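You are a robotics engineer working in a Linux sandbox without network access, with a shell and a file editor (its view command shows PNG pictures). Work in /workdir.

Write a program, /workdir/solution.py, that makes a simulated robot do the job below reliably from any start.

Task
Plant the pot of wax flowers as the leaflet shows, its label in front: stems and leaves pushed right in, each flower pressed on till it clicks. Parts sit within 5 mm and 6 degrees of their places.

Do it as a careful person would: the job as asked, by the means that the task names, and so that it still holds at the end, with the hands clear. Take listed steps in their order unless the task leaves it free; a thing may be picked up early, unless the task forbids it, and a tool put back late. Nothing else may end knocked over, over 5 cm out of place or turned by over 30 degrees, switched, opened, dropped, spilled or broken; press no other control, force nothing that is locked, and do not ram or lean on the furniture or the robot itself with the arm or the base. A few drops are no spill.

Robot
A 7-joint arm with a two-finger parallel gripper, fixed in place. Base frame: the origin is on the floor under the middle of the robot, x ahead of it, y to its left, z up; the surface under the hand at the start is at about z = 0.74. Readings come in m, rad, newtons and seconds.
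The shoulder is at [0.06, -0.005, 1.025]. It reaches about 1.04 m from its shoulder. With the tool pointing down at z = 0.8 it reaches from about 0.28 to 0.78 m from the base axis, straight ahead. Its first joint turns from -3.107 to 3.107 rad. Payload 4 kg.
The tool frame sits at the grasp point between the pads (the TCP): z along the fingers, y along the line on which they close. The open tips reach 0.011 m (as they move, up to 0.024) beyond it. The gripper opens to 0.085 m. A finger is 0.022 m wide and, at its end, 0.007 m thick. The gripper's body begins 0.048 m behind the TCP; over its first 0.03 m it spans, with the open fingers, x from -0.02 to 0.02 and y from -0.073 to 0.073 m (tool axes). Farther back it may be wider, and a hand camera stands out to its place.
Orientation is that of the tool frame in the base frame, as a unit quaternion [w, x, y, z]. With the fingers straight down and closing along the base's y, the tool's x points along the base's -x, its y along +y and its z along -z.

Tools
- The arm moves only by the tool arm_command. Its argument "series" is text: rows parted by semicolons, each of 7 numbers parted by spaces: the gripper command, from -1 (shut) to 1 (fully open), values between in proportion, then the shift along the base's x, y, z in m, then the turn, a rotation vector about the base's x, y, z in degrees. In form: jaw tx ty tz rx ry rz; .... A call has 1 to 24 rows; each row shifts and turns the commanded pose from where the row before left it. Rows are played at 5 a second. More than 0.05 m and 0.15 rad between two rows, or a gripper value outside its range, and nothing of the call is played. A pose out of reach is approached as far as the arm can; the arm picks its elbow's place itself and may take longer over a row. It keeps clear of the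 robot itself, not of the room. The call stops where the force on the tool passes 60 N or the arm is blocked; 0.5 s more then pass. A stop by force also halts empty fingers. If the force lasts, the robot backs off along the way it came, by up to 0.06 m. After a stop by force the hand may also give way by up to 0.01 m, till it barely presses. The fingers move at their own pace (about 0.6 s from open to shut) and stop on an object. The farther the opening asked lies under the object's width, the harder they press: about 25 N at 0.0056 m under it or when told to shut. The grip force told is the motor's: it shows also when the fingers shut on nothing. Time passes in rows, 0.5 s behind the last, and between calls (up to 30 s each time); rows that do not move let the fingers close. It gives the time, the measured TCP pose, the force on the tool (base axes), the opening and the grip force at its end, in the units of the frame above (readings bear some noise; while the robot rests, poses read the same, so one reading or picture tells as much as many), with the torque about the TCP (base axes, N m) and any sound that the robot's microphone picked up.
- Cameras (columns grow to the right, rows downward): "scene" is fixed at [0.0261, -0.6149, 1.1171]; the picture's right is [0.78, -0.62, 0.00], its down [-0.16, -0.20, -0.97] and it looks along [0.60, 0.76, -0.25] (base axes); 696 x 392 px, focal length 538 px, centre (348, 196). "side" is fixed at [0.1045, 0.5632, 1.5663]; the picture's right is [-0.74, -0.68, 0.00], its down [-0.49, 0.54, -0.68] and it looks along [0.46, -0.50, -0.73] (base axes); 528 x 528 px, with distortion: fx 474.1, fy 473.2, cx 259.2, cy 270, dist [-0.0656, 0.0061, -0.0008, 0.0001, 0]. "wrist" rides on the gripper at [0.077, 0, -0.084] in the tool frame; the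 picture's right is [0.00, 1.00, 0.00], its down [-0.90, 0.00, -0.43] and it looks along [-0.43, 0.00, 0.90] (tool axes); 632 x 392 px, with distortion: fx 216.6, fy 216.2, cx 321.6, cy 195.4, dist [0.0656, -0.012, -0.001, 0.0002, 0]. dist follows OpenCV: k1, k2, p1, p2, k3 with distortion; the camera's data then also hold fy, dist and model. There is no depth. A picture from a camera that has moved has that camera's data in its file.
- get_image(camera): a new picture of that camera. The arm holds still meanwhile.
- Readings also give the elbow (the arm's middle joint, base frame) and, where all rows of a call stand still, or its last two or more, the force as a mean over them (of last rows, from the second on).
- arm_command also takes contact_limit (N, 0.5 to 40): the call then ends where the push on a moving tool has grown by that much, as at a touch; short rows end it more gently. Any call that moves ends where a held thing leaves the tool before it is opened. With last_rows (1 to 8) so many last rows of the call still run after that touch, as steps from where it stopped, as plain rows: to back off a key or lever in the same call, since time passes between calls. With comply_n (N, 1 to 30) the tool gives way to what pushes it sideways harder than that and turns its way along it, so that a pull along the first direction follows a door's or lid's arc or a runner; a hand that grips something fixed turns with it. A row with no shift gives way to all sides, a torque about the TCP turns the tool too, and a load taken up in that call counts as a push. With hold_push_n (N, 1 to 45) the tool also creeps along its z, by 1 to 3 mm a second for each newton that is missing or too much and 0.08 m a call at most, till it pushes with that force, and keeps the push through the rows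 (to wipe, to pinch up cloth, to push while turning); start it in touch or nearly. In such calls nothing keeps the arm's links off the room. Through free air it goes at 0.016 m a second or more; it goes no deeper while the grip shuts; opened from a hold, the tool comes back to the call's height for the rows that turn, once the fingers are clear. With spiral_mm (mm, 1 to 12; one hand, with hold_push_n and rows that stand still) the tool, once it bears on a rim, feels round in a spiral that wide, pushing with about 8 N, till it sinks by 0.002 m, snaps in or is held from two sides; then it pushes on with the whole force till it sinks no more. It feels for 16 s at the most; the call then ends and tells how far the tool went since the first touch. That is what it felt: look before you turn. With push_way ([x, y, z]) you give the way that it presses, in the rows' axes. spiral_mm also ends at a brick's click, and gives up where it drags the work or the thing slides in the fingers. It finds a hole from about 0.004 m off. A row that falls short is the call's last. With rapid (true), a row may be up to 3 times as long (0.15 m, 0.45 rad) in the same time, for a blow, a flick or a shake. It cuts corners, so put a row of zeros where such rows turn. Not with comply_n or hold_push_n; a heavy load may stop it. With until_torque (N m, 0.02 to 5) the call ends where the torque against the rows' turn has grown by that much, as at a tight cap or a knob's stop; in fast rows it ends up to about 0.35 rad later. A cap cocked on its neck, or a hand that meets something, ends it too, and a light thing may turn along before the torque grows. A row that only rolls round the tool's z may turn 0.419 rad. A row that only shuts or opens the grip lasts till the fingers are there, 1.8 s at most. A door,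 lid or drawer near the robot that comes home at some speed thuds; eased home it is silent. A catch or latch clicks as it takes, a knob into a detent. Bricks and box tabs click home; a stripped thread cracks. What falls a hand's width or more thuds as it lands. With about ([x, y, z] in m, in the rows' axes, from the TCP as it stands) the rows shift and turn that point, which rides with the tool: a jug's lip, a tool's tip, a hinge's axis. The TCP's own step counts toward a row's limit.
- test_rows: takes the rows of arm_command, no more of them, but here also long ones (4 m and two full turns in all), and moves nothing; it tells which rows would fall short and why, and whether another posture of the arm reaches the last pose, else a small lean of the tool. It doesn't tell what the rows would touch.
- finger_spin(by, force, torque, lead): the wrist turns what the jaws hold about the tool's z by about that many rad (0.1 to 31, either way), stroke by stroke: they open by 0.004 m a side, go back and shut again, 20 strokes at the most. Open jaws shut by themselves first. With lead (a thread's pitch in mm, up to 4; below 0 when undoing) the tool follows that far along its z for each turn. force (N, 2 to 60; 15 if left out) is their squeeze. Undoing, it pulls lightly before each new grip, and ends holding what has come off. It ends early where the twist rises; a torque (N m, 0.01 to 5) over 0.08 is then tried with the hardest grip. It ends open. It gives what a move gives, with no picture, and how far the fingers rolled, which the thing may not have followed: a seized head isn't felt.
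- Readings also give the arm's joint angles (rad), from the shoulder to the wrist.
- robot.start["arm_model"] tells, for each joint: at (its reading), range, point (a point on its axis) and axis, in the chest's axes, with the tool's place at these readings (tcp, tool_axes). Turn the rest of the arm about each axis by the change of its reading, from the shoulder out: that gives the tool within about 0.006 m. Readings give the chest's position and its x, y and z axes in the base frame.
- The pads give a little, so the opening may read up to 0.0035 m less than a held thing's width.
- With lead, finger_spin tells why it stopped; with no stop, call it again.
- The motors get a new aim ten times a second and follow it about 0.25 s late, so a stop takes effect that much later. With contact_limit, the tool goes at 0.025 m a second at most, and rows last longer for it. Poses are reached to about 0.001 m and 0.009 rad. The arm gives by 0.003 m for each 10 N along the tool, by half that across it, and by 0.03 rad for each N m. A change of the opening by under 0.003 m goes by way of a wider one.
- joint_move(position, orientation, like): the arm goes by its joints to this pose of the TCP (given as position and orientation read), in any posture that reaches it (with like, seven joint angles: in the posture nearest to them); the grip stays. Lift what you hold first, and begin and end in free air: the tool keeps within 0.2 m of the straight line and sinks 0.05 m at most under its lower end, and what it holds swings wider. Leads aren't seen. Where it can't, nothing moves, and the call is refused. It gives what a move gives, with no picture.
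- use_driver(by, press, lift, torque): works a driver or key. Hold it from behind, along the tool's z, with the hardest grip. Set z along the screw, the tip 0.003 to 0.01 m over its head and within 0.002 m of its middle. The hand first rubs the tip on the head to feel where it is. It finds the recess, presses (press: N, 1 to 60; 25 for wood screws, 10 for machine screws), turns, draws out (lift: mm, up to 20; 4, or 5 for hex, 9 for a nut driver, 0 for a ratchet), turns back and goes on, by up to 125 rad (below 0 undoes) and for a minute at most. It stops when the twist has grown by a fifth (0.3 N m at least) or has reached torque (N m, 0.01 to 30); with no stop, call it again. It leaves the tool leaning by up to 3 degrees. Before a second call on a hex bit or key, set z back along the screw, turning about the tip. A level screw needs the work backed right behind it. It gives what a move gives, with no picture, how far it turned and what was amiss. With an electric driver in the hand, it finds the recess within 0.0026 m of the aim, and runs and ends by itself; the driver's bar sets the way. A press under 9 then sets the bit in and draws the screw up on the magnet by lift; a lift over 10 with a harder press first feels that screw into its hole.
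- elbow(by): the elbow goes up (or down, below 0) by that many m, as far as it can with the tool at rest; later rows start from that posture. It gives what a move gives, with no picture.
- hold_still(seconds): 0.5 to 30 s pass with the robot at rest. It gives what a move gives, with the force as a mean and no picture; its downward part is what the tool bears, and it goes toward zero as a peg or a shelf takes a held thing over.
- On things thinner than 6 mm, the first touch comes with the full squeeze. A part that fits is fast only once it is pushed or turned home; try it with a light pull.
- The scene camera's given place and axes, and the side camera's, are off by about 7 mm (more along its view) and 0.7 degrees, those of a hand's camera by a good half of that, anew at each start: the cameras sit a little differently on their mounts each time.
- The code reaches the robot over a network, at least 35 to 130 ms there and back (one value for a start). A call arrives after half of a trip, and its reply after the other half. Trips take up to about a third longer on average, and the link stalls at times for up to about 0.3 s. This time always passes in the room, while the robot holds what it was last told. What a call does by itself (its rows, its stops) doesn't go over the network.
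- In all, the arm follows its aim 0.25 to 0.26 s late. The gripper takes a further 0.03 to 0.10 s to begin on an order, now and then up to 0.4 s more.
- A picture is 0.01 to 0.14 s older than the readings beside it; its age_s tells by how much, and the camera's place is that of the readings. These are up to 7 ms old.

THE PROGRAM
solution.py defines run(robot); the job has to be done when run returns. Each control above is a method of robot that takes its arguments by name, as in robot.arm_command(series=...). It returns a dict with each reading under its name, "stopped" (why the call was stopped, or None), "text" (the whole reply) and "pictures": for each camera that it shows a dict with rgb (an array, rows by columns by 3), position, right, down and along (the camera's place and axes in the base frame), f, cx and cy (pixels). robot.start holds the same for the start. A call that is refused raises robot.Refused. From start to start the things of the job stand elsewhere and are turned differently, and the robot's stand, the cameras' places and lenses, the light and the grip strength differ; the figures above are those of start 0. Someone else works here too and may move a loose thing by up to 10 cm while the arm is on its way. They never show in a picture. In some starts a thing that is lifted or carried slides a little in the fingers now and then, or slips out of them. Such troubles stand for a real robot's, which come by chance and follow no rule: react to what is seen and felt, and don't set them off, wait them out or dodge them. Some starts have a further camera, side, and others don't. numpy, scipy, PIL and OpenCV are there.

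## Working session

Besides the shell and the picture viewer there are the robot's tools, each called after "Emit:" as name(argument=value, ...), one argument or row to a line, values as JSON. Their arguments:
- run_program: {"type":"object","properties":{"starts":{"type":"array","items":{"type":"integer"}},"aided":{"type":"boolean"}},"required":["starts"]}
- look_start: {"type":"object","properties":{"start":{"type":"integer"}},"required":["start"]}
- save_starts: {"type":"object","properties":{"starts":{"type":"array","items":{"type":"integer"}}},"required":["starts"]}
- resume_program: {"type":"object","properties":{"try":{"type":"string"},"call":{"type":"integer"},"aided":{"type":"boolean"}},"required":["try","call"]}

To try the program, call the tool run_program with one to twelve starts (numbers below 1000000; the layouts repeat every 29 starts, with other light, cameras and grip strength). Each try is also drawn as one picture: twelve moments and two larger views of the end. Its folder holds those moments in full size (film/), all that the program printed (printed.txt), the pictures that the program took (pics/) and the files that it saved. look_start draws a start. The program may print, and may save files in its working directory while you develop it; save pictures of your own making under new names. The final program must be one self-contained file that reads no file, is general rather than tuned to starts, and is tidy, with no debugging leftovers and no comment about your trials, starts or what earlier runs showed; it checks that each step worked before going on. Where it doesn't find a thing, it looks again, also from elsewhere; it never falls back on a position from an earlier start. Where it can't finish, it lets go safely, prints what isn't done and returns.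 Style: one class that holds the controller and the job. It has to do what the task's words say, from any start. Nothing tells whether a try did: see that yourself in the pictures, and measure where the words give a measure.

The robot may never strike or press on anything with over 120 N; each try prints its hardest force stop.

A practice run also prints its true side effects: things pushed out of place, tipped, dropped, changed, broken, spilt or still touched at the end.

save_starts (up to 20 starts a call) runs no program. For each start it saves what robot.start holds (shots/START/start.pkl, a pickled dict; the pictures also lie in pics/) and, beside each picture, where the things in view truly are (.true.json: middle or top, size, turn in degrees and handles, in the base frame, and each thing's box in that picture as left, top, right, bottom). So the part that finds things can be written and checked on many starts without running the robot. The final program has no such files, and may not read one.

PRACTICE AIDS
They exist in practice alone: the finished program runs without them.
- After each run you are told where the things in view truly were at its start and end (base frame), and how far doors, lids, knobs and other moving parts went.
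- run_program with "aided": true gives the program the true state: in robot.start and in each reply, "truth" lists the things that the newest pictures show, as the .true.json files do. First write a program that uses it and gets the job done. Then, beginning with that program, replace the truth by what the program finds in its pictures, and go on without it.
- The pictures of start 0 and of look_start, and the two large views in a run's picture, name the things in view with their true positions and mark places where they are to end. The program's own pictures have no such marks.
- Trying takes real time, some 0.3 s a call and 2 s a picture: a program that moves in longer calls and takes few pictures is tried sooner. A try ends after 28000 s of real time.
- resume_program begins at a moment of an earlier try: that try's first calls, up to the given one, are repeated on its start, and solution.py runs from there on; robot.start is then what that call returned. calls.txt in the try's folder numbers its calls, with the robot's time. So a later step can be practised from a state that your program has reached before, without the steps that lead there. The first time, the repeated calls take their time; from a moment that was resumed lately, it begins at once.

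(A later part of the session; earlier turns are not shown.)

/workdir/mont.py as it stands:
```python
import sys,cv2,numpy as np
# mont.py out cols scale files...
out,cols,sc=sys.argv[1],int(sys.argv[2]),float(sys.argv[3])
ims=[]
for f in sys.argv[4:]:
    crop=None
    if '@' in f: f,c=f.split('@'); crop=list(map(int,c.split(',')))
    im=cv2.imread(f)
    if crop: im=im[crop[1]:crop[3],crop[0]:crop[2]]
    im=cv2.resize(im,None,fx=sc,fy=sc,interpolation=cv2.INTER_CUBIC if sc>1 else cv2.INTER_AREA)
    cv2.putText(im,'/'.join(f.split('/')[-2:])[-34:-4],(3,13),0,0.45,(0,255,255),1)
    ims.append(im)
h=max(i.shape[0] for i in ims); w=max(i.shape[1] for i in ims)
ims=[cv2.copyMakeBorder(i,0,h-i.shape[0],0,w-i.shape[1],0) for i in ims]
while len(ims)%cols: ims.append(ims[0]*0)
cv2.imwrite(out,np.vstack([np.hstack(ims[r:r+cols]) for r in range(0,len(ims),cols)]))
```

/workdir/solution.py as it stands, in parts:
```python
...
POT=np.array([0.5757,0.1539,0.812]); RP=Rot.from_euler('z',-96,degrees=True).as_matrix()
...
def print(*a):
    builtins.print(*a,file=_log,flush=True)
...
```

```bash
cd /workdir; df -h . | tail -1; nproc; ls runs/015_start0/pics | head -4; mkdir -p src; cat > src/a_head.py <<'EOF'
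"""Plants the pot of wax flowers as its leaflet shows, guided by the wrist camera.

Lengths are in metres and angles in radians. A part is described by its foot
(the end that goes into a socket or onto a stem) and its axis (foot to top).
A hold is the same pair, given in the tool frame.
"""
from itertools import product
from types import SimpleNamespace

import cv2
import numpy as np
from scipy.ndimage import map_coordinates
from scipy.optimize import least_squares
from scipy.spatial.transform import Rotation

DEG = np.pi / 180
UP = np.array([0.0, 0.0, 1.0])
ACROSS = np.array([0.0, 1.0, 0.0])

# The leaflet's steps; left and right are as seen when facing the label.
STEPS = [
    ("long stem", "centre"),
    ("medium stem", "back left"), ("medium stem", "back right"),
    ("short stem", "front left"), ("short stem", "front right"),
    ("blue head", "front right"), ("pink head", "front left"),
    ("white head", "back right"), ("orange head", "back left"),
    ("red head", "centre"),
    ("leaf", "left"), ("leaf", "right"),
]

# Bearing from the pot's right, distance from its middle, outward tilt.
SOCKETS = {
    "centre": (0.0, 0.0, 0.0),
    "right": (0.0, 0.042, 25 * DEG),
    "back right": (45 * DEG, 0.028, 14 * DEG),
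    "back left": (135 * DEG, 0.028, 14 * DEG),
    "left": (180 * DEG, 0.042, 25 * DEG),
    "front left": (225 * DEG, 0.028, 14 * DEG),
    "front right": (315 * DEG, 0.028, 14 * DEG),
}
POT_HEIGHT, RIM_OUTER, RIM_INNER, RING = 0.0725, 0.060, 0.0537, 0.0064
SOIL_DEPTH, SOCKET_DEPTH, PEG, HOLDER_FLOOR, HOLDER_HEIGHT = 0.0045, 0.030, 0.006, 0.006, 0.032
ROD, COLLAR, PETALS = 0.003, 0.0065, 0.0225

# Length of each part, and how far from its foot it is gripped.
LENGTH = {"long stem": 0.156, "medium stem": 0.121, "short stem": 0.086, "leaf": 0.118,
          "red head": 0.039, "pink head": 0.030, "orange head": 0.030,
          "blue head": 0.024, "white head": 0.020}
GRIP_AT = {"long stem": 0.143, "medium stem": 0.108, "short stem": 0.073, "leaf": 0.058,
           "red head": 0.024, "pink head": 0.019, "orange head": 0.019,
           "blue head": 0.018, "white head": 0.017}
BLADE_AT, BLADE_SIZE = 0.093, np.array([0.016, 0.005, 0.025])

CAMERA_AT = np.array([0.077, 0.0, -0.084])
CAMERA_PITCH = 25.5 * DEG


def unit(vector):
    return np.asarray(vector, float) / np.linalg.norm(vector)


def level(bearing):
    """The horizontal direction with this bearing."""
    return np.array([np.cos(bearing), np.sin(bearing), 0.0])


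def turn(rotation_vector):
    return cv2.Rodrigues(np.asarray(rotation_vector, float))[0]


def wrap(angle):
    return (angle + np.pi) % (2 * np.pi) - np.pi


def frame(z, y):
    """Axes (as columns) with this z, and y as near as can be to the one given."""
    z = unit(z)
    y = unit(y - z * (y @ z))
    return np.column_stack([np.cross(y, z), y, z])


def circle(centre, axis, radius, count):
    axes = frame(axis, np.array([0.31, 0.95, 0.02]))
    angles = np.arange(count) * 2 * np.pi / count
    return centre + radius * np.c_[np.cos(angles), np.sin(angles)] @ axes[:, :2].T


def family(kind):
    return kind.split()[-1]


class Florist:
    """The controller and the job."""

    def __init__(self, robot):
        self.robot = robot
        self.state = robot.start
        model = robot.start["arm_model"]
        joints = np.vstack([np.array(model["point"])[[1, 3, 5]], model["tcp"]])
        self.links = np.linalg.norm(np.diff(joints, axis=0), axis=1)
        self.shoulder = np.r_[model["point"][0][:2], joints[0, 2]] + robot.start["chest position"]
        self.limits = np.array(model["range"]).T
        self.opening = robot.start["width"]
        self.mount = np.zeros(7)        # wrist camera's error: shift, turn, focal length
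        self.table = 0.74
        self.pot = None                 # middle of the rim
        self.pot_yaw = 0.0              # bearing of the pot's right-hand side
        self.furniture = np.empty((0, 4))
        self.loose = []
        self.planted = []
        self.held = None

EOF
cat > src/b_arm.py <<'EOF'
    # ------------------------------------------------------------------ the arm

    @property
    def tcp(self):
        return np.array(self.state["position"], float)

    @property
    def axes(self):
        return Rotation.from_quat(np.roll(self.state["orientation"], -1)).as_matrix()

    @property
    def joints(self):
        return np.array(self.state["joint angles"], float)

    def outward(self, point):
        """Bearing of a point from the arm's first joint."""
        return np.arctan2(point[1] - self.shoulder[1], point[0] - self.shoulder[0])

    def forward(self, joints):
        """Tool pose at these joint angles."""
        axes, place = np.eye(3), self.shoulder
        for roll, pitch, link in zip(joints[:6:2] * [1, -1, -1], joints[1::2], self.links):
            axes = axes @ turn(UP * roll) @ turn(ACROSS * pitch)
            place = place + axes[:, 2] * link
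        return place, axes @ turn(UP * (np.pi - joints[6]))

    def inverse(self, place, axes, wrist):
        """Joint angles with the elbow up and the wrist bent to that side (+1, -1), or None."""
        upper, fore, hand = self.links
        reach = place - axes[:, 2] * hand - self.shoulder
        bend = (reach @ reach - upper ** 2 - fore ** 2) / (2 * upper * fore)
        if abs(bend) > 0.97:
            return None
        base, elbow = np.arctan2(reach[1], reach[0]), np.arccos(bend)
        shoulder = (np.arctan2(np.hypot(*reach[:2]), reach[2])
                    - np.arctan2(fore * np.sin(elbow), upper + fore * bend))
        rest = (turn(UP * base) @ turn(ACROSS * (shoulder + elbow))).T @ axes * [-1, -1, 1]
        joints = np.array([base, shoulder, 0.0, elbow,
                           -np.arctan2(wrist * rest[1, 2], wrist * rest[0, 2]),
                           wrist * np.arccos(np.clip(rest[2, 2], -1, 1)),
                           -np.arctan2(wrist * rest[2, 1], -wrist * rest[2, 0])])
        return joints if self.play(joints) > 0.05 else None

    def play(self, joints):
        """How far the nearest joint is from its limit."""
        return min((joints - self.limits[0]).min(), (self.limits[1] - joints).min())

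    def command(self, rows, **options):
        """Plays rows of (shift, turn) at the present opening."""
        jaw = np.clip(self.opening / 0.0425 - 1, -1, 1)
        series = ";".join(" ".join(f"{v:.5f}" for v in (jaw, *row[:3], *row[3:] / DEG))
                          for row in np.asarray(rows, float))
        self.state = self.robot.arm_command(series=series, **options)

    def grip(self, opening):
        self.opening = opening
        self.command(np.zeros((1, 6)))

    def slide(self, place, axes=None, step=0.02, **options):
        """Moves the tool in a straight line; tells whether it went all the way."""
        twist = np.zeros(3) if axes is None else Rotation.from_matrix(axes @ self.axes.T).as_rotvec()
        shift = place - self.tcp
        count = int(max(np.linalg.norm(shift) / step, np.linalg.norm(twist) / 0.1)) + 1
        for done in range(0, count, 24):
            self.command([np.r_[shift, twist] / count] * min(24, count - done), **options)
            if self.state["stopped"]:
                return False
        return True

    def settle(self, place, axes):
        """Slides to a pose in free air and corrects what error is left."""
        for _ in range(3):
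            self.slide(place, axes)
            if np.linalg.norm(self.tcp - place) < 0.0006:
                return
        if np.linalg.norm(self.tcp - place) > 0.003:
            raise RuntimeError("the arm did not get to its place")

    def swing(self, goal):
        """Moves by the joints, in legs short enough to stay near the checked path."""
        start = self.joints
        legs = int(np.abs(goal - start)[:6].max() / 0.8) + 1
        for joints in np.linspace(start, goal, legs + 1)[1:]:
            place, axes = self.forward(joints)
            try:
                self.state = self.robot.joint_move(
                    position=place.tolist(), like=joints.tolist(),
                    orientation=np.roll(Rotation.from_matrix(axes).as_quat(), 1).tolist())
            except self.robot.Refused:
                self.slide(place, axes, step=0.03)
            if np.linalg.norm(self.tcp - place) > 0.02:
                raise RuntimeError("the arm was stopped on its way")

    def lifted(self, joints, height):
        """The posture with the tool that much higher, drawn in where it would be out of reach."""
        place, axes = self.forward(joints)
        for pull in (0.0, 0.03, 0.06, 0.1, 0.15, -0.05, -0.1) if height > 0 else ():
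            higher = self.inverse(place + UP * height - level(self.outward(place)) * pull,
                                  axes, np.sign(joints[5]))
            if higher is not None and np.abs(higher - joints).max() < 1.5:
                return higher
        return joints

    def travel(self, goal):
        """Goes to a posture, rising on the way as far as it takes to keep clear of everything."""
        things, start = self.obstacles(), self.joints

        def room(first, last):
            count = int(np.abs(last - first).max() / 0.04) + 2
            return min(self.clearance(*self.forward(joints), self.opening, things, self.held)
                       for joints in np.linspace(first, last, min(count, 40)))

        heights = (0.0, 0.06, 0.12, 0.2)
        ups, downs = ([self.lifted(end, h) for h in heights] for end in (start, goal))
        leave, arrive = [room(start, up) for up in ups], [room(down, goal) for down in downs]
        best, route = -np.inf, None
        for i, j in sorted(product(range(len(heights)), repeat=2), key=sum):
            margin = min(leave[i] - 0.7 * min(leave[0], 0.03), arrive[j] - 0.7 * min(arrive[0], 0.03),
                         room(ups[i], downs[j]) - 0.04)
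            if margin > best:
                best, route = margin, (ups[i], downs[j], goal)
            if margin >= 0:
                break
        if best < -0.032:
            raise RuntimeError("no free way was found")
        for joints in route:
            if np.abs(joints - self.joints).max() > 0.02:
                self.swing(joints)

EOF
cat > src/c_plan.py <<'EOF'
    # ------------------------------------------------------- shapes and clearance

    @staticmethod
    def finger_reach(opening):
        """How far the fingertips stand beyond the TCP."""
        return np.sqrt(0.0594 ** 2 - (opening / 2 - 0.005) ** 2) - 0.0354

    def hand_boxes(self, opening):
        """The hand as boxes in the tool frame: their low and their high corners."""
        tip, side = self.finger_reach(opening), opening / 2
        finger = [(0.011, side, side + 0.008, tip - 0.006, tip),
                  (0.011, side, side + 0.013, tip - 0.037, tip - 0.006),
                  (0.0135, side, side + 0.022, tip - 0.046, tip - 0.037),
                  (0.02, side - 0.002, side + 0.031, tip - 0.06, tip - 0.042),
                  (0.02, side - 0.01, max(0.047, side + 0.031), -0.05, tip - 0.058),
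                  (0.02, 0.0, 0.063 + 0.24 * side, -0.095, -0.05)]
        boxes = [(-x, x, *sorted((sign * inner, sign * outer)), low, high)
                 for x, inner, outer, low, high in finger for sign in (1, -1)]
        boxes += [(-0.055, 0.038, -0.038, 0.038, -0.14, -0.08), (0.03, 0.098, -0.022, 0.022, -0.118, -0.083),
                  (0.0, 0.08, -0.045, 0.045, -0.168, -0.138), (-0.046, 0.046, -0.046, 0.046, -0.36, -0.14)]
        return np.array(boxes)[:, ::2], np.array(boxes)[:, 1::2]

    def socket(self, name):
        """Mouth and axis of a socket."""
        bearing, distance, tilt = SOCKETS[name]
        out = level(self.pot_yaw + bearing)
        return self.pot + out * distance, out * np.sin(tilt) + UP * np.cos(tilt)

    def seat(self, kind, name):
        """Foot and axis of a part once it is home."""
        mouth, axis = self.socket(name)
        foot = mouth - axis * SOCKET_DEPTH
        if family(kind) == "head":
            stem = next(stem for stem, place in STEPS if place == name)
            foot = foot + axis * (LENGTH[stem] - PEG)
        return foot, axis

    @staticmethod
    def spheres(kind, foot, axis):
        """A part as spheres: rows of x, y, z and radius."""
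        length = LENGTH[kind]
        if family(kind) == "head":
            rings = [np.c_[circle(foot + axis * height, axis, radius, 12), np.full(12, 0.006)]
                     for height, radius in ((0.006, 0.006), (0.6 * length, 0.017), (length - 0.006, 0.015))]
            return np.vstack(rings)
        along = np.arange(0.003, length, 0.006)
        if kind == "leaf":
            radii = np.maximum(ROD, 0.016 * np.sqrt(np.clip(1 - ((along - BLADE_AT) / 0.025) ** 2, 0, 1)))
        else:
            radii = np.where(abs(along - GRIP_AT[kind]) < 0.008, COLLAR, ROD)
        return np.c_[foot + np.outer(along, axis), radii]

    def obstacles(self, *ignored):
        """Everything on the table as spheres, but for the given loose parts or steps."""
        things = [self.furniture]
        things += [self.spheres(part.kind, part.foot, part.axis) for part in self.loose
                   if not any(part is other for other in ignored)]
        things += [self.spheres(step[0], *self.seat(*step)) for step in self.planted if step not in ignored]
        if self.pot is not None:
            for depth, radius in ((0.004, 0.056), (0.018, 0.056), (0.035, 0.05), (0.055, 0.046),
                                  (0.004, 0.04), (0.004, 0.025), (0.004, 0.01)):
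                things.append(np.c_[circle(self.pot - UP * depth, UP, radius, 40), np.full(40, 0.004)])
        return np.vstack(things)

    def clearance(self, place, axes, opening, things, held=None, table=True):
        """Least distance of the hand, and of what it holds, from the things and the table."""
        low, high = self.hand_boxes(opening)
        heights = place[2] + np.minimum(low * axes[2], high * axes[2]).sum(1) - self.table
        room = heights.min() if table else heights[4:].min()
        points = (things[:, :3] - place) @ axes
        near = (np.abs(points - [0.02, 0, -0.1]) < [0.2, 0.14, 0.32]).all(1)
        points, radii = points[near], things[near, 3]
        if not len(points):
            return min(room, 0.06)
        gaps = np.maximum(np.maximum(low[:, None] - points, points - high[:, None]), 0)
        room = min(room, (np.sqrt((gaps ** 2).sum(2).min(0)) - radii).min())
        if held is not None:
            load = self.spheres(held.kind, held.foot, held.axis)[::2]
            apart = np.linalg.norm(points[:, None] - load[:, :3], axis=2) - load[:, 3] - radii[:, None]
            room = min(room, apart.min(), place[2] + (load[:, :3] @ axes[2] - load[:, 3]).min() - self.table)
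        return min(room, 0.06)

    @staticmethod
    def sight(eye, target, things):
        """Least distance of the things from a line of sight."""
        way = target - eye
        share = np.clip((things[:, :3] - eye) @ way / (way @ way), 0, 1 - 0.012 / np.linalg.norm(way))
        return (np.linalg.norm(eye + np.outer(share, way) - things[:, :3], axis=1) - things[:, 3]).min()

    # ------------------------------------------------------------------ planning

    @staticmethod
    def tool_pose(hold, foot, axis, across):
        """Tool pose that gives a held part this foot and axis, the fingers closing along across."""
        axes = frame(axis, across) @ frame(hold.axis, ACROSS).T
        return foot - axes @ hold.foot, axes

    def holding(self, kind, lean, lying=False):
        """The hold with the part's foot leaning toward the camera by that angle."""
        axis = -np.array([np.sin(lean), 0.0, np.cos(lean)])
        if lying and family(kind) != "head":
            upward = np.cross(ACROSS, axis)
            corner = np.array([-0.011 * np.sign(round(upward[0], 3)), 0.0, self.finger_reach(0.02)])
            point = corner + upward * (0.0038 if kind == "leaf" else 0.0055)
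        else:
            point = UP * (0.010 if family(kind) == "head" else 0.012)
        return SimpleNamespace(kind=kind, foot=point - axis * GRIP_AT[kind], axis=axis)

    def approaches(self, hold, foot, axis, sides, way, stations, things, target, shade=None):
        """Rates the straight approaches to a pose, one for each closing direction in sides.

        Stations are pairs of distance back along way and opening; from the last
        one the camera has to see the target.
        """
        things = things[np.linalg.norm(things[:, :3] - foot, axis=1) < 0.45]
        found = []
        for across in sides:
            place, axes = self.tool_pose(hold, foot, axis, across)
            for wrist in (1, -1):
                postures = [self.inverse(place + way * back, axes, wrist) for back, _ in stations]
                if any(joints is None for joints in postures) or np.ptp(postures, axis=0).max() > 1.2:
                    continue
                room = min(self.clearance(place + way * back, axes, opening, things, table=False)
                           for back, opening in stations)
                if room < 0.001:
                    break
                view = self.sight(place + way * stations[-1][0] + axes @ CAMERA_AT, target, things)
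                cost = (4 * max(0, 1 - room / 0.02) ** 2 + 3 * np.clip(1 - view / 0.012, 0, 1)
                        + max(4 * max(0, 0.3 - self.play(q)) + 4 * max(0, 0.4 - abs(q[5]))
                              + 3 * max(0, 0.6 - q[3]) for q in postures))
                found.append(SimpleNamespace(cost=cost, room=room, joints=postures[-1], across=across,
                                             hold=hold, way=way, back=stations[-1][0]))
        return found

    @staticmethod
    def all_round(axis):
        return circle(np.zeros(3), axis, 1.0, 36)

    def picks(self, part, lean):
        """Ways to pick a loose part up with this lean."""
        upright = part.axis[2] > 0.9
        hold = self.holding(part.kind, lean, not upright)
        sides = self.all_round(part.axis) if upright else [unit(np.cross(part.axis, UP))]
        opening = self.pick_opening(part)
        stations = [(back, opening) for back in (0.0, 0.025, 0.05, 0.075)]
        return self.approaches(hold, part.foot, part.axis, sides, UP, stations, self.obstacles(part),
                               part.foot + part.axis * GRIP_AT[part.kind])

    @staticmethod
    def pick_opening(part):
        return {"stem": 0.026, "head": 0.06, "leaf": 0.02}[family(part.kind)]

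    def fittings(self, hold, name):
        """Ways to bring a held part to its seat."""
        foot, axis = self.seat(hold.kind, name)
        if family(hold.kind) == "head":
            stem = next(step for step in STEPS if step[1] == name)
            stations = [(back, 0.054) for back in (0.0, 0.015, 0.03, 0.055)]
            things, target = self.obstacles(stem), foot
        else:
            first = 0.015 if hold.kind == "leaf" else 0.0
            opening = 0.014 if hold.kind == "leaf" else 0.022
            stations = [(back, opening) for back in (first, 0.03, 0.045, 0.075)]
            things, target = self.obstacles(), self.socket(name)[0] + axis * 0.003
        return self.approaches(hold, foot, axis, self.all_round(axis), axis, stations, things, target)

    def effort(self, first, last=None):
        """Cost of going from one posture to another, or from the present one."""
        return 0.25 * np.abs(first - (self.joints if last is None else last)).max()

    def plan(self, part, name):
        """The best way to pick a part such that it can be fitted in the same hold, or None."""
        leans = (0, 10, 20, 30, 40) if part.axis[2] > 0.9 else (40, 45, 50)
        best, choice = np.inf, None
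        for lean in leans:
            picks = self.picks(part, lean * DEG)
            fittings = self.fittings(picks[0].hold, name) if picks else []
            for pick, fitting in product(picks, fittings):
                cost = (pick.cost + fitting.cost + 0.03 * (lean - leans[0])
                        + self.effort(pick.joints) + self.effort(pick.joints, fitting.joints))
                if cost < best:
                    best, choice = cost, pick
        return choice

    def camera_pose(self, target, distance, heading, pitch):
        """Tool pose in which the camera looks at a target, along a heading and down by pitch."""
        along = level(heading) * np.cos(pitch) - UP * np.sin(pitch)
        axes = frame(along, level(heading + np.pi / 2)) @ turn(ACROSS * CAMERA_PITCH)
        return target - along * distance - axes @ CAMERA_AT, axes

    def viewpoint(self, target, distance, heading, pitch):
        """Goes where the camera has about this view; tells whether such a place was free."""
        things = self.obstacles()
        for farther, steeper in ((0, 0), (0.03, 0), (0, 12), (0.06, 0), (0.04, 12), (0.1, 10), (0, -12), (0.05, -20)):
            place, axes = self.camera_pose(target, distance + farther, heading, pitch + steeper * DEG)
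            postures = [q for q in (self.inverse(place, axes, 1), self.inverse(place, axes, -1)) if q is not None]
            if postures and self.clearance(place, axes, self.opening, things, self.held) > 0.03:
                self.travel(min(postures, key=self.effort))
                return True
        return False

EOF
cat > dev/aid1.py <<'EOF'
import pickle,builtins,time,traceback
_log=open('log.txt','w')
def log(*a): builtins.print(*a,file=_log,flush=True)
np.set_printoptions(precision=4,suppress=True,linewidth=200)
NAMES={'red rose head':'red head','pink peony head':'pink head','orange succulent head':'orange head','blue blossom head':'blue head','white daisy head':'white head','leaf pick':'leaf'}
class Aided(Florist):
    meta=[]; seen={}
    def look(s,tag):
        o=s.robot.get_image(camera='wrist'); p=dict(o['pictures']['wrist']); p.pop('rgb')
        p.update(tag=tag,tcp=s.tcp,R=s.axes,width=s.state['width'],truth=o.get('truth'),t=o.get('time_s'),held=s.held and vars(s.held).copy(),pot=s.pot,yaw=s.pot_yaw,planted=list(s.planted))
        s.meta.append(p); pickle.dump(s.meta,open('meta.pkl','wb'))
        for t in o['truth']:
            if 'clay' in t['name']:
                c=np.r_[t['centre'][:2],0.8125]
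                if s.pot is not None and np.linalg.norm(c-s.pot)>0.004: log('  !! POT MOVED',tag,c-s.pot,t['yaw']-s.pot_yaw/DEG)
                s.pot=c; s.pot_yaw=t['yaw']*DEG
        return o['truth']
    def part(s,t):
        k=NAMES.get(t['name'],t['name'])
        if k not in LENGTH: return None
        a=UP if t['tilt']<20 else -level((t['yaw']+90)*DEG)
        f=np.array(t['centre'])-a*LENGTH[k]/2
        if a[2]<.5: f[2]=0.743
        return SimpleNamespace(kind=k,foot=f,axis=a,tilt=t['tilt'])
    def command(s,rows,**k):
        super().command(rows,**k); s.note()
    def swing(s,g):
        super().swing(g); s.note()
        if np.abs(s.joints-g).max()>0.2: log('  posture off',g,s.joints)
    def note(s):
        st=s.state['stopped']
        if st and 'as was asked' not in st: log('  !! stop',s.state['time_s'],st[:90])
        if 'heard' in s.state['text']: log('  ',s.state['time_s'],[l for l in s.state['text'].split('\n') if 'heard' in l])
    def inhand(s,tag):
        T=s.look(tag); h=s.held; c=s.tcp+s.axes@(h.foot+h.axis*LENGTH[h.kind]/2)
        L=[t for t in T if NAMES.get(t['name'],t['name'])==h.kind]
        if not L: log('  !! not in view',tag); return s.state['width']>0.003
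        t=min(L,key=lambda t:np.linalg.norm(t['centre']-c)); d=s.axes.T@(t['centre']-c)*1000; dt=t['tilt']-np.degrees(np.arccos((s.axes@h.axis)[2]))
        log('  ','!! SLID' if np.linalg.norm(d)>3 or abs(dt)>3 else '',tag,s.state['time_s'],d.round(1),'dtilt %.1f'%dt,'w',s.state['width'],t if np.linalg.norm(d)>15 else '')
        return np.linalg.norm(d)<15
    def refresh(s,part,T):
        L=[p for p in map(s.part,T) if p and p.kind==part.kind and np.linalg.norm(p.foot-s.pot)>0.05]
        if not L: log('  !! unseen'); return 0
        n=min(L,key=lambda p:np.linalg.norm(p.foot-part.foot)); d=np.linalg.norm(n.foot-part.foot)
        if d>0.004: log('  !! MOVED',part.kind,s.state['time_s'],n.foot-part.foot,n.tilt)
        part.foot,part.axis=n.foot,n.axis; return d
    def survey(s):
        c=s.robot.start['pictures']['scene']; m=c['position']+c['along']*(s.table-c['position'][2])/c['along'][2]
        pot=[t for t in s.robot.start['truth'] if 'clay' in t['name']][0]['centre']; mid=s.outward(pot); log('scene aim',m,s.outward(m)/DEG,'pot',mid/DEG)
        T={}; az=mid+np.array([-46,-23,0,23,46])*DEG
        if abs(s.joints[0]-az[0])>abs(s.joints[0]-az[-1]): az=az[::-1]
        for a in az:
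            s.viewpoint(np.r_[s.shoulder[:2],s.table]+level(a)*0.62,0.42,a+np.pi,98*DEG)
            for t in s.look('survey'): T[(t['name'],tuple(t['centre']))]=t
        F=[]
        for t in T.values():
            p=s.part(t)
            if p: s.loose.append(p)
            elif 'clay' not in t['name']:
                log(t); X,Y=np.meshgrid(np.linspace(-1,1,int(t['size'][0]/.012))*(t['size'][0]/2-.005),np.linspace(-1,1,int(t['size'][1]/.012))*(t['size'][1]/2-.005))
                P=np.c_[X.ravel(),Y.ravel(),0*X.ravel()]; H=np.full(len(P),t['size'][2]-.005)
                if 'leaflet' in t['name']: H=(P[:,1]/t['size'][1]+.5)*t['size'][2]
                P=P@turn(UP*t['yaw']*DEG).T+np.r_[t['centre'][:2],0.74]
                for z in (0,.025,.05,.075):
                    k=(H>z)&((z==0)|((abs(X.ravel())>X.max()-.001)|(abs(Y.ravel())>Y.max()-.001))&('leaflet' not in t['name'])); F.append(np.c_[P[k]+np.outer(H[k]-z,UP),np.full(k.sum(),.006)])
        s.furniture=np.vstack(F); log(len(s.loose),'parts',len(s.furniture))
    def calibrate(s):
        for h,p in ((180,60),(110,55),(40,55),(250,55),(320,70)):
            ok=s.viewpoint(s.pot,0.18,s.outward(s.pot)+h*DEG,p*DEG); log('cal',h,ok,s.state['time_s'])
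            if ok: s.look('cal')
    def face(s):
        for _ in range(5):
            err=wrap(np.arctan2(s.pot[1],s.pot[0])-np.pi/2-s.pot_yaw); log('pot err',err/DEG,s.pot,s.state['time_s'])
            if abs(err)<8*DEG: return
            amount=np.clip(err*1.06,-110*DEG,110*DEG); w=0.078; place=s.pot+UP*(s.finger_reach(w)-SOIL_DEPTH); opts=[]
            for side in (1,-1):
                R=frame(-UP,level(s.pot_yaw+side*np.pi/2)); q=s.inverse(place+UP*0.05,R,1)
                if q is not None and abs(q[6]+amount)<2.9: opts.append((s.effort(q),q,R))
            _,q,R=min(opts,key=lambda o:o[0]); s.grip(w); s.travel(q); s.look('potturn'); place[:2]=s.pot[:2]
            s.settle(place+UP*0.008,R); s.slide(place-UP*0.004,R,step=0.003,contact_limit=3)
            n=int(abs(amount)/0.17)+1; s.command([np.zeros(6)]*4+[np.r_[0,0,0,0,0,amount/n]]*n,hold_push_n=22); log(' F',s.state['ft_force'],s.state['wrist_torque'],'q7',q[6],s.joints[6])
            s.slide(s.tcp+UP*0.07); s.pot=None; s.look('potturned')
    def pick(s,part,name):
        for _ in range(4):
            t0=time.process_time(); pk=s.plan(part,name)
            if pk is None: log('  !! no plan',part); return False
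            log(part.kind,name,'t',s.state['time_s'],'cpu %.1f'%(time.process_time()-t0),'lean %.0f'%(np.arccos(-pk.hold.axis[2])/DEG),'room %.1f cost %.1f'%(pk.room*1000,pk.cost),pk.joints.round(2))
            s.grip(s.pick_opening(part)); s.travel(pk.joints)
            if s.refresh(part,s.look('pick_far '+part.kind))>0.004: continue
            p,R=s.tool_pose(pk.hold,part.foot,part.axis,pk.across); s.settle(p+UP*0.035,R)
            if s.refresh(part,s.look('pick_near '+part.kind))>0.004: s.slide(p+UP*0.075); continue
            if part.axis[2]>0.9: s.settle(p,R)
            else: s.settle(p+UP*0.008,R); s.slide(p-UP*0.004,R,step=0.003,contact_limit=2.5); log('  touch',(s.tcp-p)*1000)
            if s.refresh(part,s.look('pick_at '+part.kind))>0.004: s.slide(p+UP*0.075); continue
            s.held=SimpleNamespace(kind=part.kind,foot=s.axes.T@(part.foot-s.tcp),axis=s.axes.T@part.axis); s.held.foot[1]=0
            s.grip(0); s.inhand('gripped '+part.kind); s.loose=[o for o in s.loose if o is not part]; s.slide(s.tcp+UP*0.075,step=0.015)
            return s.inhand('lifted '+part.kind)
    def fit(s,name):
        h=s.held; k=h.kind; f=min(s.fittings(h,name),key=lambda o:o.cost+s.effort(o.joints)); log('  fit room %.1f cost %.1f'%(f.room*1000,f.cost),f.joints.round(2),'spin %.0f'%(wrap(np.arctan2(f.across[1],f.across[0])-s.pot_yaw)/DEG))
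        s.travel(s.lifted(f.joints,0.09))
        if not s.inhand('fit_high '+k): return False
        f=min(s.fittings(h,name),key=lambda o:o.cost+s.effort(o.joints)); s.travel(f.joints)
        if not s.inhand('fit_far '+k): return False
        foot,a=s.seat(k,name); p,R=s.tool_pose(h,foot,a,f.across); gap=PEG if family(k)=='head' else SOCKET_DEPTH
        s.settle(p+a*(gap+0.006),R)
        if not s.inhand('fit_near '+k): return False
        s.slide(p+a*(0.015 if k=='leaf' else -0.004),R,step=0.004,contact_limit=4); log('  in',(frame(a,f.across).T@(s.tcp-p)*1000).round(1),s.state['ft_force'],bool(s.state['stopped'])); s.inhand('fit_in '+k)
        s.grip({'head':0.054,'stem':0.022,'leaf':0.014}[family(k)]); s.held=None
        if k=='leaf':
            s.look('leaf_open'); s.slide(s.tcp-s.axes[:,2]*0.04); s.slide(s.tcp+a*0.04)
        else: s.slide(p+a*f.back)
        s.planted.append((k,name)); s.check(k,name)
        if k=='leaf': s.square(name,f.across)
        return True
    def check(s,k,name):
        foot,a=s.seat(k,name); c=foot+a*LENGTH[k]/2; T=s.look('placed '+k); L=[t for t in T if NAMES.get(t['name'],t['name'])==k]
        if L: t=min(L,key=lambda t:np.linalg.norm(t['centre']-c)); log('  placed',(frame(a,level(s.pot_yaw+SOCKETS[name][0]+np.pi/2)).T@(t['centre']-c)*1000).round(1),'tilt',t['tilt'],'yaw',t['yaw']-s.pot_yaw/DEG,s.state['time_s'])
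    def square(s,name,across):
        foot,a=s.seat('leaf',name); back=level(s.pot_yaw+np.pi/2); n=np.cross(a,across); n*=np.sign(n@back); mid=unit(n+back); opts=[]
        log('  spin off',np.arccos(n@back)/DEG)
        for lean in (0,10,20,-10):
            hold=s.holding('leaf',lean*DEG); hold.foot=UP*0.018-hold.axis*0.104; things=s.obstacles(('leaf',name))
            for sg in (1,-1):
                end=s.approaches(hold,foot,a,[sg*back],a,[(0,.018),(.02,.018),(.05,.018)],things,foot+a*.1)
                for o in s.approaches(hold,foot,a,[sg*mid],a,[(0,.024),(.02,.024),(.04,.024),(.07,.024)],things,foot+a*.1):
                    for e in end:
                        if abs(e.joints-o.joints).max()<1: opts.append((o.cost+e.cost+s.effort(o.joints)+abs(lean)*.02,o,e,lean))
        _,o,e,lean=min(opts,key=lambda o:o[0]); log('  square lean',lean,'room',o.room*1000,e.room*1000,o.joints.round(2))
        s.grip(0.024); s.travel(o.joints); s.look('square_far'); p,R=s.tool_pose(o.hold,foot,a,o.across); s.settle(p+a*0.04,R); s.look('square_near')
        s.slide(p,R,step=0.005,contact_limit=4); log('  down',bool(s.state['stopped'])); s.grip(0); log('  pinch',s.state['width'],s.state['ft_force']); s.check('leaf',name)
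        p,R=s.tool_pose(o.hold,foot,a,e.across); s.slide(p,R); s.check('leaf',name); s.slide(p-a*0.018,R,step=0.003,contact_limit=3); log('  push',(s.tcp-p)@a*1000)
        s.grip(0.018); s.slide(p+a*0.05); s.check('leaf',name)
    def work(s):
        s.survey(); s.calibrate(); s.face()
        for kind,name in STEPS:
            if family(kind)=='head' and not any(n==name for _,n in s.planted): continue
            L=[p for p in s.loose if p.kind==kind]
            if not L: log('!! none',kind); continue
            part=min(L,key=lambda p:np.linalg.norm(p.foot-s.pot)) if kind!='leaf' else min(L,key=lambda p:np.linalg.norm(p.foot-s.socket(name)[0]))
            if not (s.pick(part,name) and s.fit(name)):
                log('!! FAILED',kind); 
                if s.held: s.held=None; s.robot.hold_still(seconds=2); log([t for t in s.look('dropped') if NAMES.get(t['name'],t['name'])==kind])
                else: s.loose=[o for o in s.loose if o is not part]+[SimpleNamespace(**vars(part))]
        s.travel(s.lifted(s.joints,0.1)); s.look('end'); log('done',s.state['time_s'])
def run(robot):
    try: Aided(robot).work()
    except Exception: log(traceback.format_exc())
EOF
cat src/a_head.py src/b_arm.py src/c_plan.py dev/aid1.py > solution.py
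cat > dev/t1.py <<'EOF'
import pickle,os
os.chdir('/tmp'); exec(open('/workdir/solution.py').read())
d=pickle.load(open('/workdir/shots/0/start.pkl','rb')); f=Florist(SimpleNamespace(start=d))
p,R=f.forward(f.joints); print(p-f.tcp,np.abs(R-f.axes).max()); q=f.inverse(f.tcp,f.axes,1); print(q,f.forward(q)[0]-f.tcp,np.abs(f.forward(q)[1]-f.axes).max(),f.links,f.shoulder)
p,R=f.camera_pose(np.array([.68,0,.74]),.42,np.pi,98*DEG); print(p,R,f.inverse(p,R,1))
h=f.holding('leaf',45*DEG,True); a=np.array([1.,0,0]); p,R=f.tool_pose(h,np.zeros(3),a,unit(np.cross(a,UP))); print(p,R,p+R@[-.011,0,.0238])
EOF
python dev/t1.py
```

```text
/dev/vda        252G  1.8G   80G   3% /
2
000_scene.json
000_scene.png
000_side.json
000_side.png
[-0.0068  0.0019  0.0031] 0.0009956930749701195
[-0.4342  0.4463  0.      1.3486 -0.      1.3466 -2.7074] [ 0. -0.  0.] 3.59566560251272e-16 [0.4207 0.3145 0.3095] [ 0.06   -0.0001  1.0247]
[0.6037 0.     1.0434] [[ 0.8339 -0.      0.5519]
 [-0.     -1.     -0.    ]
 [ 0.5519 -0.     -0.8339]] [ 0.0003  0.2123  0.      1.8006  0.0003  0.5441 -0.0005]
[ 0.0826  0.     -0.0128] [[-0.7071  0.     -0.7071]
 [ 0.     -1.      0.    ]
 [-0.7071  0.      0.7071]] [0.0735 0.     0.0118]
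```

```bash
cd /workdir; sed -i 's/upward = np.cross(ACROSS, axis)/upward = np.cross(axis, ACROSS)/' src/c_plan.py; cat src/a_head.py src/b_arm.py src/c_plan.py dev/aid1.py > solution.py; python dev/t1.py | tail -1
```

```text
 [-0.7071  0.      0.7071]] [0.058  0.     0.0038]
```

Emit:
run_program(
  starts=[0,1],
  aided=true,
)

```text
start 0: the program ran to its end; ended at 374 s after 341 calls; force stops 0; side effects: none; picture: runs/016_start0/film.png
truly, at the start (base frame, m): clay flower pot middle [0.576, 0.153, 0.777], turned -96.0 degrees; short stem middle [0.621, 0.352, 0.789], turned -95.0 degrees; short stem middle [0.617, 0.303, 0.789], turned -95.0 degrees; medium stem middle [0.679, 0.372, 0.806], turned -95.0 degrees; medium stem middle [0.675, 0.322, 0.806], turned -95.0 degrees; long stem middle [0.686, 0.422, 0.824], turned -95.0 degrees; leaf pick middle [0.654, -0.102, 0.745], turned 61.0 degrees; leaf pick middle [0.505, 0.278, 0.745], turned -61.0 degrees; pink peony head middle [0.689, -0.192, 0.755], turned -148.0 degrees; blue blossom head middle [0.462, -0.034, 0.752], turned -27.0 degrees; orange succulent head middle [0.608, -0.008, 0.755], turned -24.0 degrees; white daisy head middle [0.584, -0.197, 0.75], turned 113.0 degrees; red rose head middle [0.452, 0.059, 0.759], turned -106.0 degrees; dried moss pack middle [0.86, -0.33, 0.785], turned -95.0 degrees
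truly, at the end (base frame, m): clay flower pot middle [0.586, 0.156, 0.777], turned -76.0 degrees; short stem middle [0.569, 0.129, 0.824], turned -178.0 degrees; short stem middle [0.558, 0.173, 0.824], turned -66.0 degrees; medium stem middle [0.617, 0.137, 0.841], turned -147.0 degrees; medium stem middle [0.605, 0.188, 0.841], turned -156.0 degrees; long stem middle [0.587, 0.155, 0.86], turned -144.0 degrees; leaf pick middle [0.654, -0.102, 0.745], turned 61.0 degrees; leaf pick middle [0.505, 0.278, 0.745], turned -61.0 degrees; pink peony head middle [0.546, 0.181, 0.875], turned -79.0 degrees; blue blossom head middle [0.562, 0.115, 0.872], turned -31.0 degrees; orange succulent head middle [0.615, 0.205, 0.908], turned -25.0 degrees; white daisy head middle [0.577, -0.179, 0.75], turned 54.0 degrees; red rose head middle [0.504, 0.135, 0.757], turned 167.0 degrees; flower pot leaflet middle [0.869, 0.11, 0.873], turned -90.0 degrees; stem holder middle [0.649, 0.35, 0.756], turned -95.0 degrees
solution.py:480: RuntimeWarning: invalid value encountered in arccos
  t=min(L,key=lambda t:np.linalg.norm(t['centre']-c)); d=s.axes.T@(t['centre']-c)*1000; dt=t['tilt']-np.degrees(np.arccos((s.axes@h.axis)[2]))

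start 1: the program ran to its end; ended at 74 s after 41 calls; force stops 0; side effects: none; picture: runs/016_start1/film.png
truly, at the start (base frame, m): clay flower pot middle [0.496, 0.157, 0.777], turned -93.0 degrees; short stem middle [0.582, 0.345, 0.789], turned -90.0 degrees; short stem middle [0.582, 0.295, 0.789], turned -90.0 degrees; medium stem middle [0.638, 0.37, 0.806], turned -90.0 degrees; medium stem middle [0.638, 0.32, 0.806], turned -90.0 degrees; long stem middle [0.64, 0.421, 0.824], turned -90.0 degrees; leaf pick middle [0.46, 0.378, 0.745], turned -85.0 degrees; leaf pick middle [0.73, 0.244, 0.745], turned 143.0 degrees; pink peony head middle [0.706, 0.134, 0.755], turned 127.0 degrees; blue blossom head middle [0.399, -0.046, 0.752], turned -127.0 degrees; orange succulent head middle [0.692, -0.088, 0.755], turned -62.0 degrees; white daisy head middle [0.481, 0.005, 0.75], turned 12.0 degrees; red rose head middle [0.638, -0.179, 0.759], turned -68.0 degrees; stem holder middle [0.61, 0.345, 0.756], turned -90.0 degrees
truly, at the end (base frame, m): clay flower pot middle [0.507, 0.159, 0.777], turned -71.0 degrees; short stem middle [0.582, 0.345, 0.789], turned -90.0 degrees; short stem middle [0.582, 0.295, 0.789], turned -90.0 degrees; medium stem middle [0.638, 0.37, 0.806], turned -90.0 degrees; medium stem middle [0.638, 0.32, 0.806], turned -90.0 degrees; long stem middle [0.64, 0.421, 0.824], turned -90.0 degrees; leaf pick middle [0.46, 0.378, 0.745], turned -85.0 degrees; leaf pick middle [0.73, 0.244, 0.745], turned 143.0 degrees; pink peony head middle [0.706, 0.134, 0.755], turned 127.0 degrees; blue blossom head middle [0.399, -0.046, 0.752], turned -127.0 degrees; orange succulent head middle [0.692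, -0.088, 0.755], turned -62.0 degrees; white daisy head middle [0.481, 0.005, 0.75], turned 12.0 degrees; red rose head middle [0.638, -0.179, 0.759], turned -68.0 degrees; stem holder middle [0.61, 0.345, 0.756], turned -90.0 degrees; flower pot leaflet middle [0.869, 0.11, 0.873], turned -90.0 degrees
```

```bash
cd /workdir; d=$(ls -d runs/*_start0 | tail -1); cut -c1-170 $d/log.txt | grep -v '^    *\(gripped\|lifted\|fit_high\|fit_far\)'
```

```text
scene aim [0.9371 0.5257 0.74  ] 30.943666124994298 pot 16.525908537343827
{'name': 'dried moss pack', 'centre': [0.86, -0.33, 0.785], 'size': [0.2, 0.15, 0.09], 'yaw': -95.0, 'tilt': 0, 'foot_top_z': [0.74, 0.83]}
{'name': 'flower pot leaflet', 'centre': [0.869, 0.11, 0.873], 'size': [0.42, 0.193, 0.265], 'yaw': -90.0, 'tilt': 0, 'foot_top_z': [0.74, 1.005]}
{'name': 'stem holder', 'centre': [0.649, 0.35, 0.756], 'size': [0.2, 0.105, 0.032], 'yaw': -95.0, 'tilt': 0, 'foot_top_z': [0.74, 0.772]}
12 parts 1080
cal 180 True 21.4
cal 110 True 25.4
cal 40 True 30.6
cal 250 True 42.8
cal 320 True 60.4
pot err 20.875682001638825 [0.576  0.153  0.8125] 60.4
 F [-0.7, 0.9, 20.9] [-0.1, 0.04, -0.33] q7 1.1776450558151468 1.477
  !! stop 74.4 stopped in row 2: the held thing left the tool; the commanded pose is now the measured one
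pot err 0.9375549156087842 [0.581  0.155  0.8125] 74.4
long stem centre t 74.4 cpu 0.4 lean 20 room 26.1 cost 0.0 [0.66 0.94 0.   0.65 0.16 1.24 2.67]
  !! POT MOVED pick_far long stem [0.005 0.001 0.   ] 0.0
  fit room 60.0 cost 0.0 [0.47 0.48 0.   1.4  0.35 1.14 1.87] spin 128
    fit_near long stem 98.8 [ 0.3  0.2 -0.4] dtilt 1.7 w 0.0129 
  in [ 0.  -1.6 -0.4] [1.0, -1.1, 0.3] True
    fit_in long stem 101.9 [-0.2  0.6  0.2] dtilt 0.7 w 0.0129 
  placed [ 1.2  0.7 -0.5] tilt 2 yaw -68.0 104.4
medium stem back left t 104.4 cpu 0.5 lean 20 room 17.6 cost 0.1 [0.59 0.81 0.   1.03 0.27 1.05 2.31]
  fit room 14.0 cost 0.4 [0.6  0.94 0.   0.73 0.45 1.7  1.58] spin 108
    fit_near medium stem 131.7 [0.8 0.2 0.1] dtilt 0.2 w 0.0127 
  in [-0.8  0.6 -0.6] [0.5, 0.9, 0.4] True
    fit_in medium stem 134.9 [ 0.1 -0.5  0.3] dtilt 1.2 w 0.0127 
  placed [ 0.7  0.5 -0.9] tilt 15 yaw -79.0 137.5
medium stem back right t 137.5 cpu 0.4 lean 10 room 46.9 cost 0.2 [0.58 1.02 0.   0.54 0.09 1.43 2.59]
  fit room 20.4 cost 0.0 [ 0.2   0.83  0.    0.82 -0.01  1.58  2.11] spin 118
    fit_near medium stem 162.8 [0.9 0.5 1.1] dtilt 0.9 w 0.0127 
  in [1.3 0.4 0.5] [0.5, 1.3, 0.2] True
    fit_in medium stem 165.9 [1.1 0.3 1.3] dtilt 1.0 w 0.0127 
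  placed [ 1.2 -0.3 -0.8] tilt 16 yaw -71.0 168.4
short stem front left t 168.4 cpu 1.0 lean 0 room 18.3 cost 0.0 [ 0.5   0.89  0.    0.91 -0.    1.34  1.8 ]
  fit room 19.3 cost 0.0 [0.5  0.49 0.   1.6  0.27 0.95 2.16] spin 147
    fit_near short stem 193.7 [ 0.3 -0.5  0.6] dtilt 0.1 w 0.0128 
  in [-0.  -0.9 -0.6] [0.3, 0.6, 0.4] True
    fit_in short stem 196.8 [ 0.4  0.9 -0.5] dtilt -1.2 w 0.0128 
  placed [ 1.8 -0.2 -0.7] tilt 15 yaw 9.0 199.4
short stem front right t 199.4 cpu 0.8 lean 0 room 34.5 cost 0.0 [ 0.56  0.99  0.    0.72 -0.    1.44  1.39]
  fit room 20.1 cost 0.0 [ 0.09  0.46  0.    1.65 -0.26  0.89  0.8 ] spin 29
    fit_near short stem 226.7 [-0.7 -0.1  0.4] dtilt 0.0 w 0.0131 
  in [-0.5 -1.2 -0.6] [0.5, -0.2, 0.6] True
    fit_in short stem 229.6 [-0.7  0.  -0.5] dtilt 0.0 w 0.0131 
  placed [ 1.  -0.7 -0.9] tilt 16 yaw -102.0 232.1
blue head front right t 232.1 cpu 0.7 lean 0 room 23.8 cost 0.0 [-0.08  0.5   0.    1.95 -0.    0.7   0.82]
  fit room 25.9 cost 0.0 [ 0.09  0.46  0.    1.64 -0.25  0.91  0.96] spin 38
    fit_near blue head 254.2 [ 0.9  0.7 -0.3] dtilt 1.0 w 0.0411 
  in [-0.3 -0.4  5.1] [-0.2, 0.4, 0.8] True
    fit_in blue head 255.8 [ 0.3  1.  -0.3] dtilt -0.1 w 0.0411 
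  placed [4.5 0.5 0.5] tilt 16 yaw 43.0 258.1
pink head front left t 258.1 cpu 0.8 lean 0 room 38.5 cost 0.0 [-0.3   1.01  0.    0.86 -0.    1.27  1.55]
  fit room 18.7 cost 0.0 [0.5  0.48 0.   1.61 0.26 0.95 1.65] spin 118
    fit_near pink head 283.0 [-1.1  0.8 -1.1] dtilt -0.9 w 0.0414 
   284.9 ['heard: snap']
  in [ 0.1  0.6 -1.1] [-0.3, -0.1, 0.7] True
    fit_in pink head 284.9 [-0.5  0.8 -1.3] dtilt -1.3 w 0.0414 
  placed [ 3.5 -0.8  0.3] tilt 16 yaw -4.0 287.2
white head back right t 287.2 cpu 0.6 lean 0 room 45.5 cost 0.0 [-0.36  0.78  0.    1.37 -0.    0.99  1.61]
   !! SLID lifted white head 303.7 [ 3.2 -1.2 68.2] dtilt 44.9 w 0.0434 {'name': 'white daisy head', 'centre': [0.582, -0.194, 0.758], 'size': [0.047, 0.047, 0.02], 'yaw'
!! FAILED white head
[{'name': 'white daisy head', 'centre': [0.577, -0.179, 0.75], 'size': [0.047, 0.047, 0.02], 'yaw': 54.0, 'tilt': 0, 'foot_top_z': [0.74, 0.76]}]
orange head back left t 303.7 cpu 0.8 lean 0 room 34.1 cost 0.0 [-0.01  0.76  0.    1.42 -0.    0.97  1.27]
  fit room 25.4 cost 0.5 [0.44 0.97 0.   0.55 0.14 1.82 0.85] spin 58
    fit_near orange head 332.5 [ 0.3 -0.2 -0.5] dtilt 0.0 w 0.0448 
   334.6 ['heard: snap']
  in [ 0.1 -0.2 -0.7] [-0.3, 0.4, 0.4] True
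    fit_in orange head 334.6 [ 0.5  0.3 -0.3] dtilt -0.1 w 0.0448 
  placed [ 5.   0.4 -0.3] tilt 16 yaw 51.0 336.9
red head centre t 336.9 cpu 0.8 lean 0 room 32.9 cost 0.0 [ 0.15  0.48  0.    1.96 -0.    0.7   1.11]
  fit room 28.4 cost 0.0 [ 0.29  0.6   0.    1.1  -0.    1.44  0.27] spin 18
    fit_near red head 367.3 [-0.2 -0.3  0. ] dtilt -0.5 w 0.0403 
  in [ 0.1 -0.2  4.8] [0.4, 0.5, 1.0] True
    fit_in red head 369.0 [ 0.1  0.1 -0.2] dtilt -0.0 w 0.0403 
   371.4 ['heard: thud']
  placed [   0.5  -84.6 -195. ] tilt 71 yaw 243.0 371.4
  !! no plan namespace(kind='leaf', foot=array([0.5566, 0.3066, 0.743 ]), axis=array([-0.8746, -0.4848, -0.    ]), tilt=90)
!! FAILED leaf
  !! no plan namespace(kind='leaf', foot=array([ 0.6024, -0.0734,  0.743 ]), axis=array([ 0.8746, -0.4848, -0.    ]), tilt=90)
!! FAILED leaf
done 374.1
```

```bash
cd /workdir; tail -12 runs/016_start1/log.txt | cut -c1-200; grep -n 'gripped\|lifted' runs/016_start0/log.txt | cut -c1-100| tail -10; python - <<'EOF'
import pickle,glob
M=pickle.load(open('runs/016_start0/meta.pkl','rb')); F=sorted(glob.glob('runs/016_start0/pics/*wrist.png')); print(len(M),len(F),F[:3])
print([(i+1,m['tag']) for i,m in enumerate(M) if 'white' in m['tag'] or 'blue' in m['tag'] or m['tag'] in('survey','cal')])
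EOF
```

```text
    s.grip(s.pick_opening(part)); s.travel(pk.joints)
                                  ~~~~~~~~^^^^^^^^^^^
  File "solution.py", line 240, in travel
    self.swing(joints)
    ~~~~~~~~~~^^^^^^^^
  File "solution.py", line 470, in swing
    super().swing(g); s.note()
    ~~~~~~~~~~~~~^^^
  File "solution.py", line 204, in swing
    raise RuntimeError("the arm was stopped on its way")
RuntimeError: the arm was stopped on its way

67:    gripped blue head 243.3 [0.  1.3 0.1] dtilt nan w 0.0411 
68:    lifted blue head 245.0 [-0.2  0.6 -0.6] dtilt 3.0 w 0.0411 
77:    gripped pink head 271.4 [ 0.2  0.6 -0.8] dtilt nan w 0.0432 
78:    lifted pink head 273.1 [-0.2  1.  -0.1] dtilt 1.9 w 0.0432 
88:    gripped white head 301.9 [-0.3 -0.3  0.4] dtilt 2.0 w 0.0451 
89:   !! SLID lifted white head 303.7 [ 3.2 -1.2 68.2] dtilt 44.9 w 0.0434 {'name': 'white daisy hea
93:    gripped orange head 317.6 [-0.1 -0.  -0.4] dtilt -0.0 w 0.0448 
94:    lifted orange head 320.1 [ 0.6 -0.4 -0.9] dtilt -0.0 w 0.0448 
104:    gripped red head 354.9 [-0.3 -0.   0.2] dtilt 0.0 w 0.0403 
105:    lifted red head 356.6 [-0.   0.6 -0.4] dtilt -0.0 w 0.0403 
109 110 ['runs/016_start0/pics/000_wrist.png', 'runs/016_start0/pics/005_wrist.png', 'runs/016_start0/pics/007_wrist.png']
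[(1, 'survey'), (2, 'survey'), (3, 'survey'), (4, 'survey'), (5, 'survey'), (6, 'cal'), (7, 'cal'), (8, 'cal'), (9, 'cal'), (10, 'cal'), (63, 'pick_far blue head'), (64, 'pick_near blue head'), (65, 'pick_at blue head'), (66, 'gripped blue head'), (67, 'lifted blue head'), (68, 'fit_high blue head'), (69, 'fit_far blue head'), (70, 'fit_near blue head'), (71, 'fit_in blue head'), (72, 'placed blue head'), (83, 'pick_far white head'), (84, 'pick_near white head'), (85, 'pick_at white head'), (86, 'gripped white head'), (87, 'lifted white head')]
```

```bash
cd /workdir; grep -v '^ *\(File\|\~\|s\.\|self\)' runs/016_start1/log.txt | cut -c1-200 | sed -n 6,20p; cat > dev/show.py <<'EOF'
import sys,pickle,glob,subprocess,re
# show.py run regex cols scale [crop]
r,pat,cols,sc=sys.argv[1:5]; crop='@'+sys.argv[5] if len(sys.argv)>5 else ''
r=glob.glob(f'runs/{r}*')[0]
M=pickle.load(open(r+'/meta.pkl','rb')); F=sorted(glob.glob(r+'/pics/*wrist.png'))[1:]
L=[(f,m['tag']) for f,m in zip(F,M) if re.search(pat,m['tag'])]
print([t for f,t in L]); subprocess.run(['python','mont.py','pics/a.png',cols,sc]+[f+crop for f,t in L])
EOF
python dev/show.py 016_start0 'blue head|white head' 5 1.3 200,100,440,340
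```

```text
cal 180 True 20.6
cal 110 True 24.5
cal 40 True 28.9
cal 250 True 40.3
cal 320 True 58.1
pot err 20.564259324487633 [0.496  0.157  0.8125] 58.1
 F [-0.2, -1.1, 21.2] [0.05, 0.07, -0.35] q7 1.1725234763330121 1.463
  !! stop 70.8 stopped in row 2: the held thing left the tool; the commanded pose is now the measured one
pot err 1.262996465779167 [0.502  0.156  0.8125] 70.8
long stem centre t 70.8 cpu 0.6 lean 20 room 27.9 cost 0.0 [0.73 0.85 0.   0.84 0.24 1.19 2.39]
Traceback (most recent call last):
['pick_far blue head', 'pick_near blue head', 'pick_at blue head', 'gripped blue head', 'lifted blue head', 'fit_high blue head', 'fit_far blue head', 'fit_near blue head', 'fit_in blue head', 'placed blue head', 'pick_far white head', 'pick_near white head', 'pick_at white head', 'gripped white head', 'lifted white head']grep: warning: stray \ before ~
```

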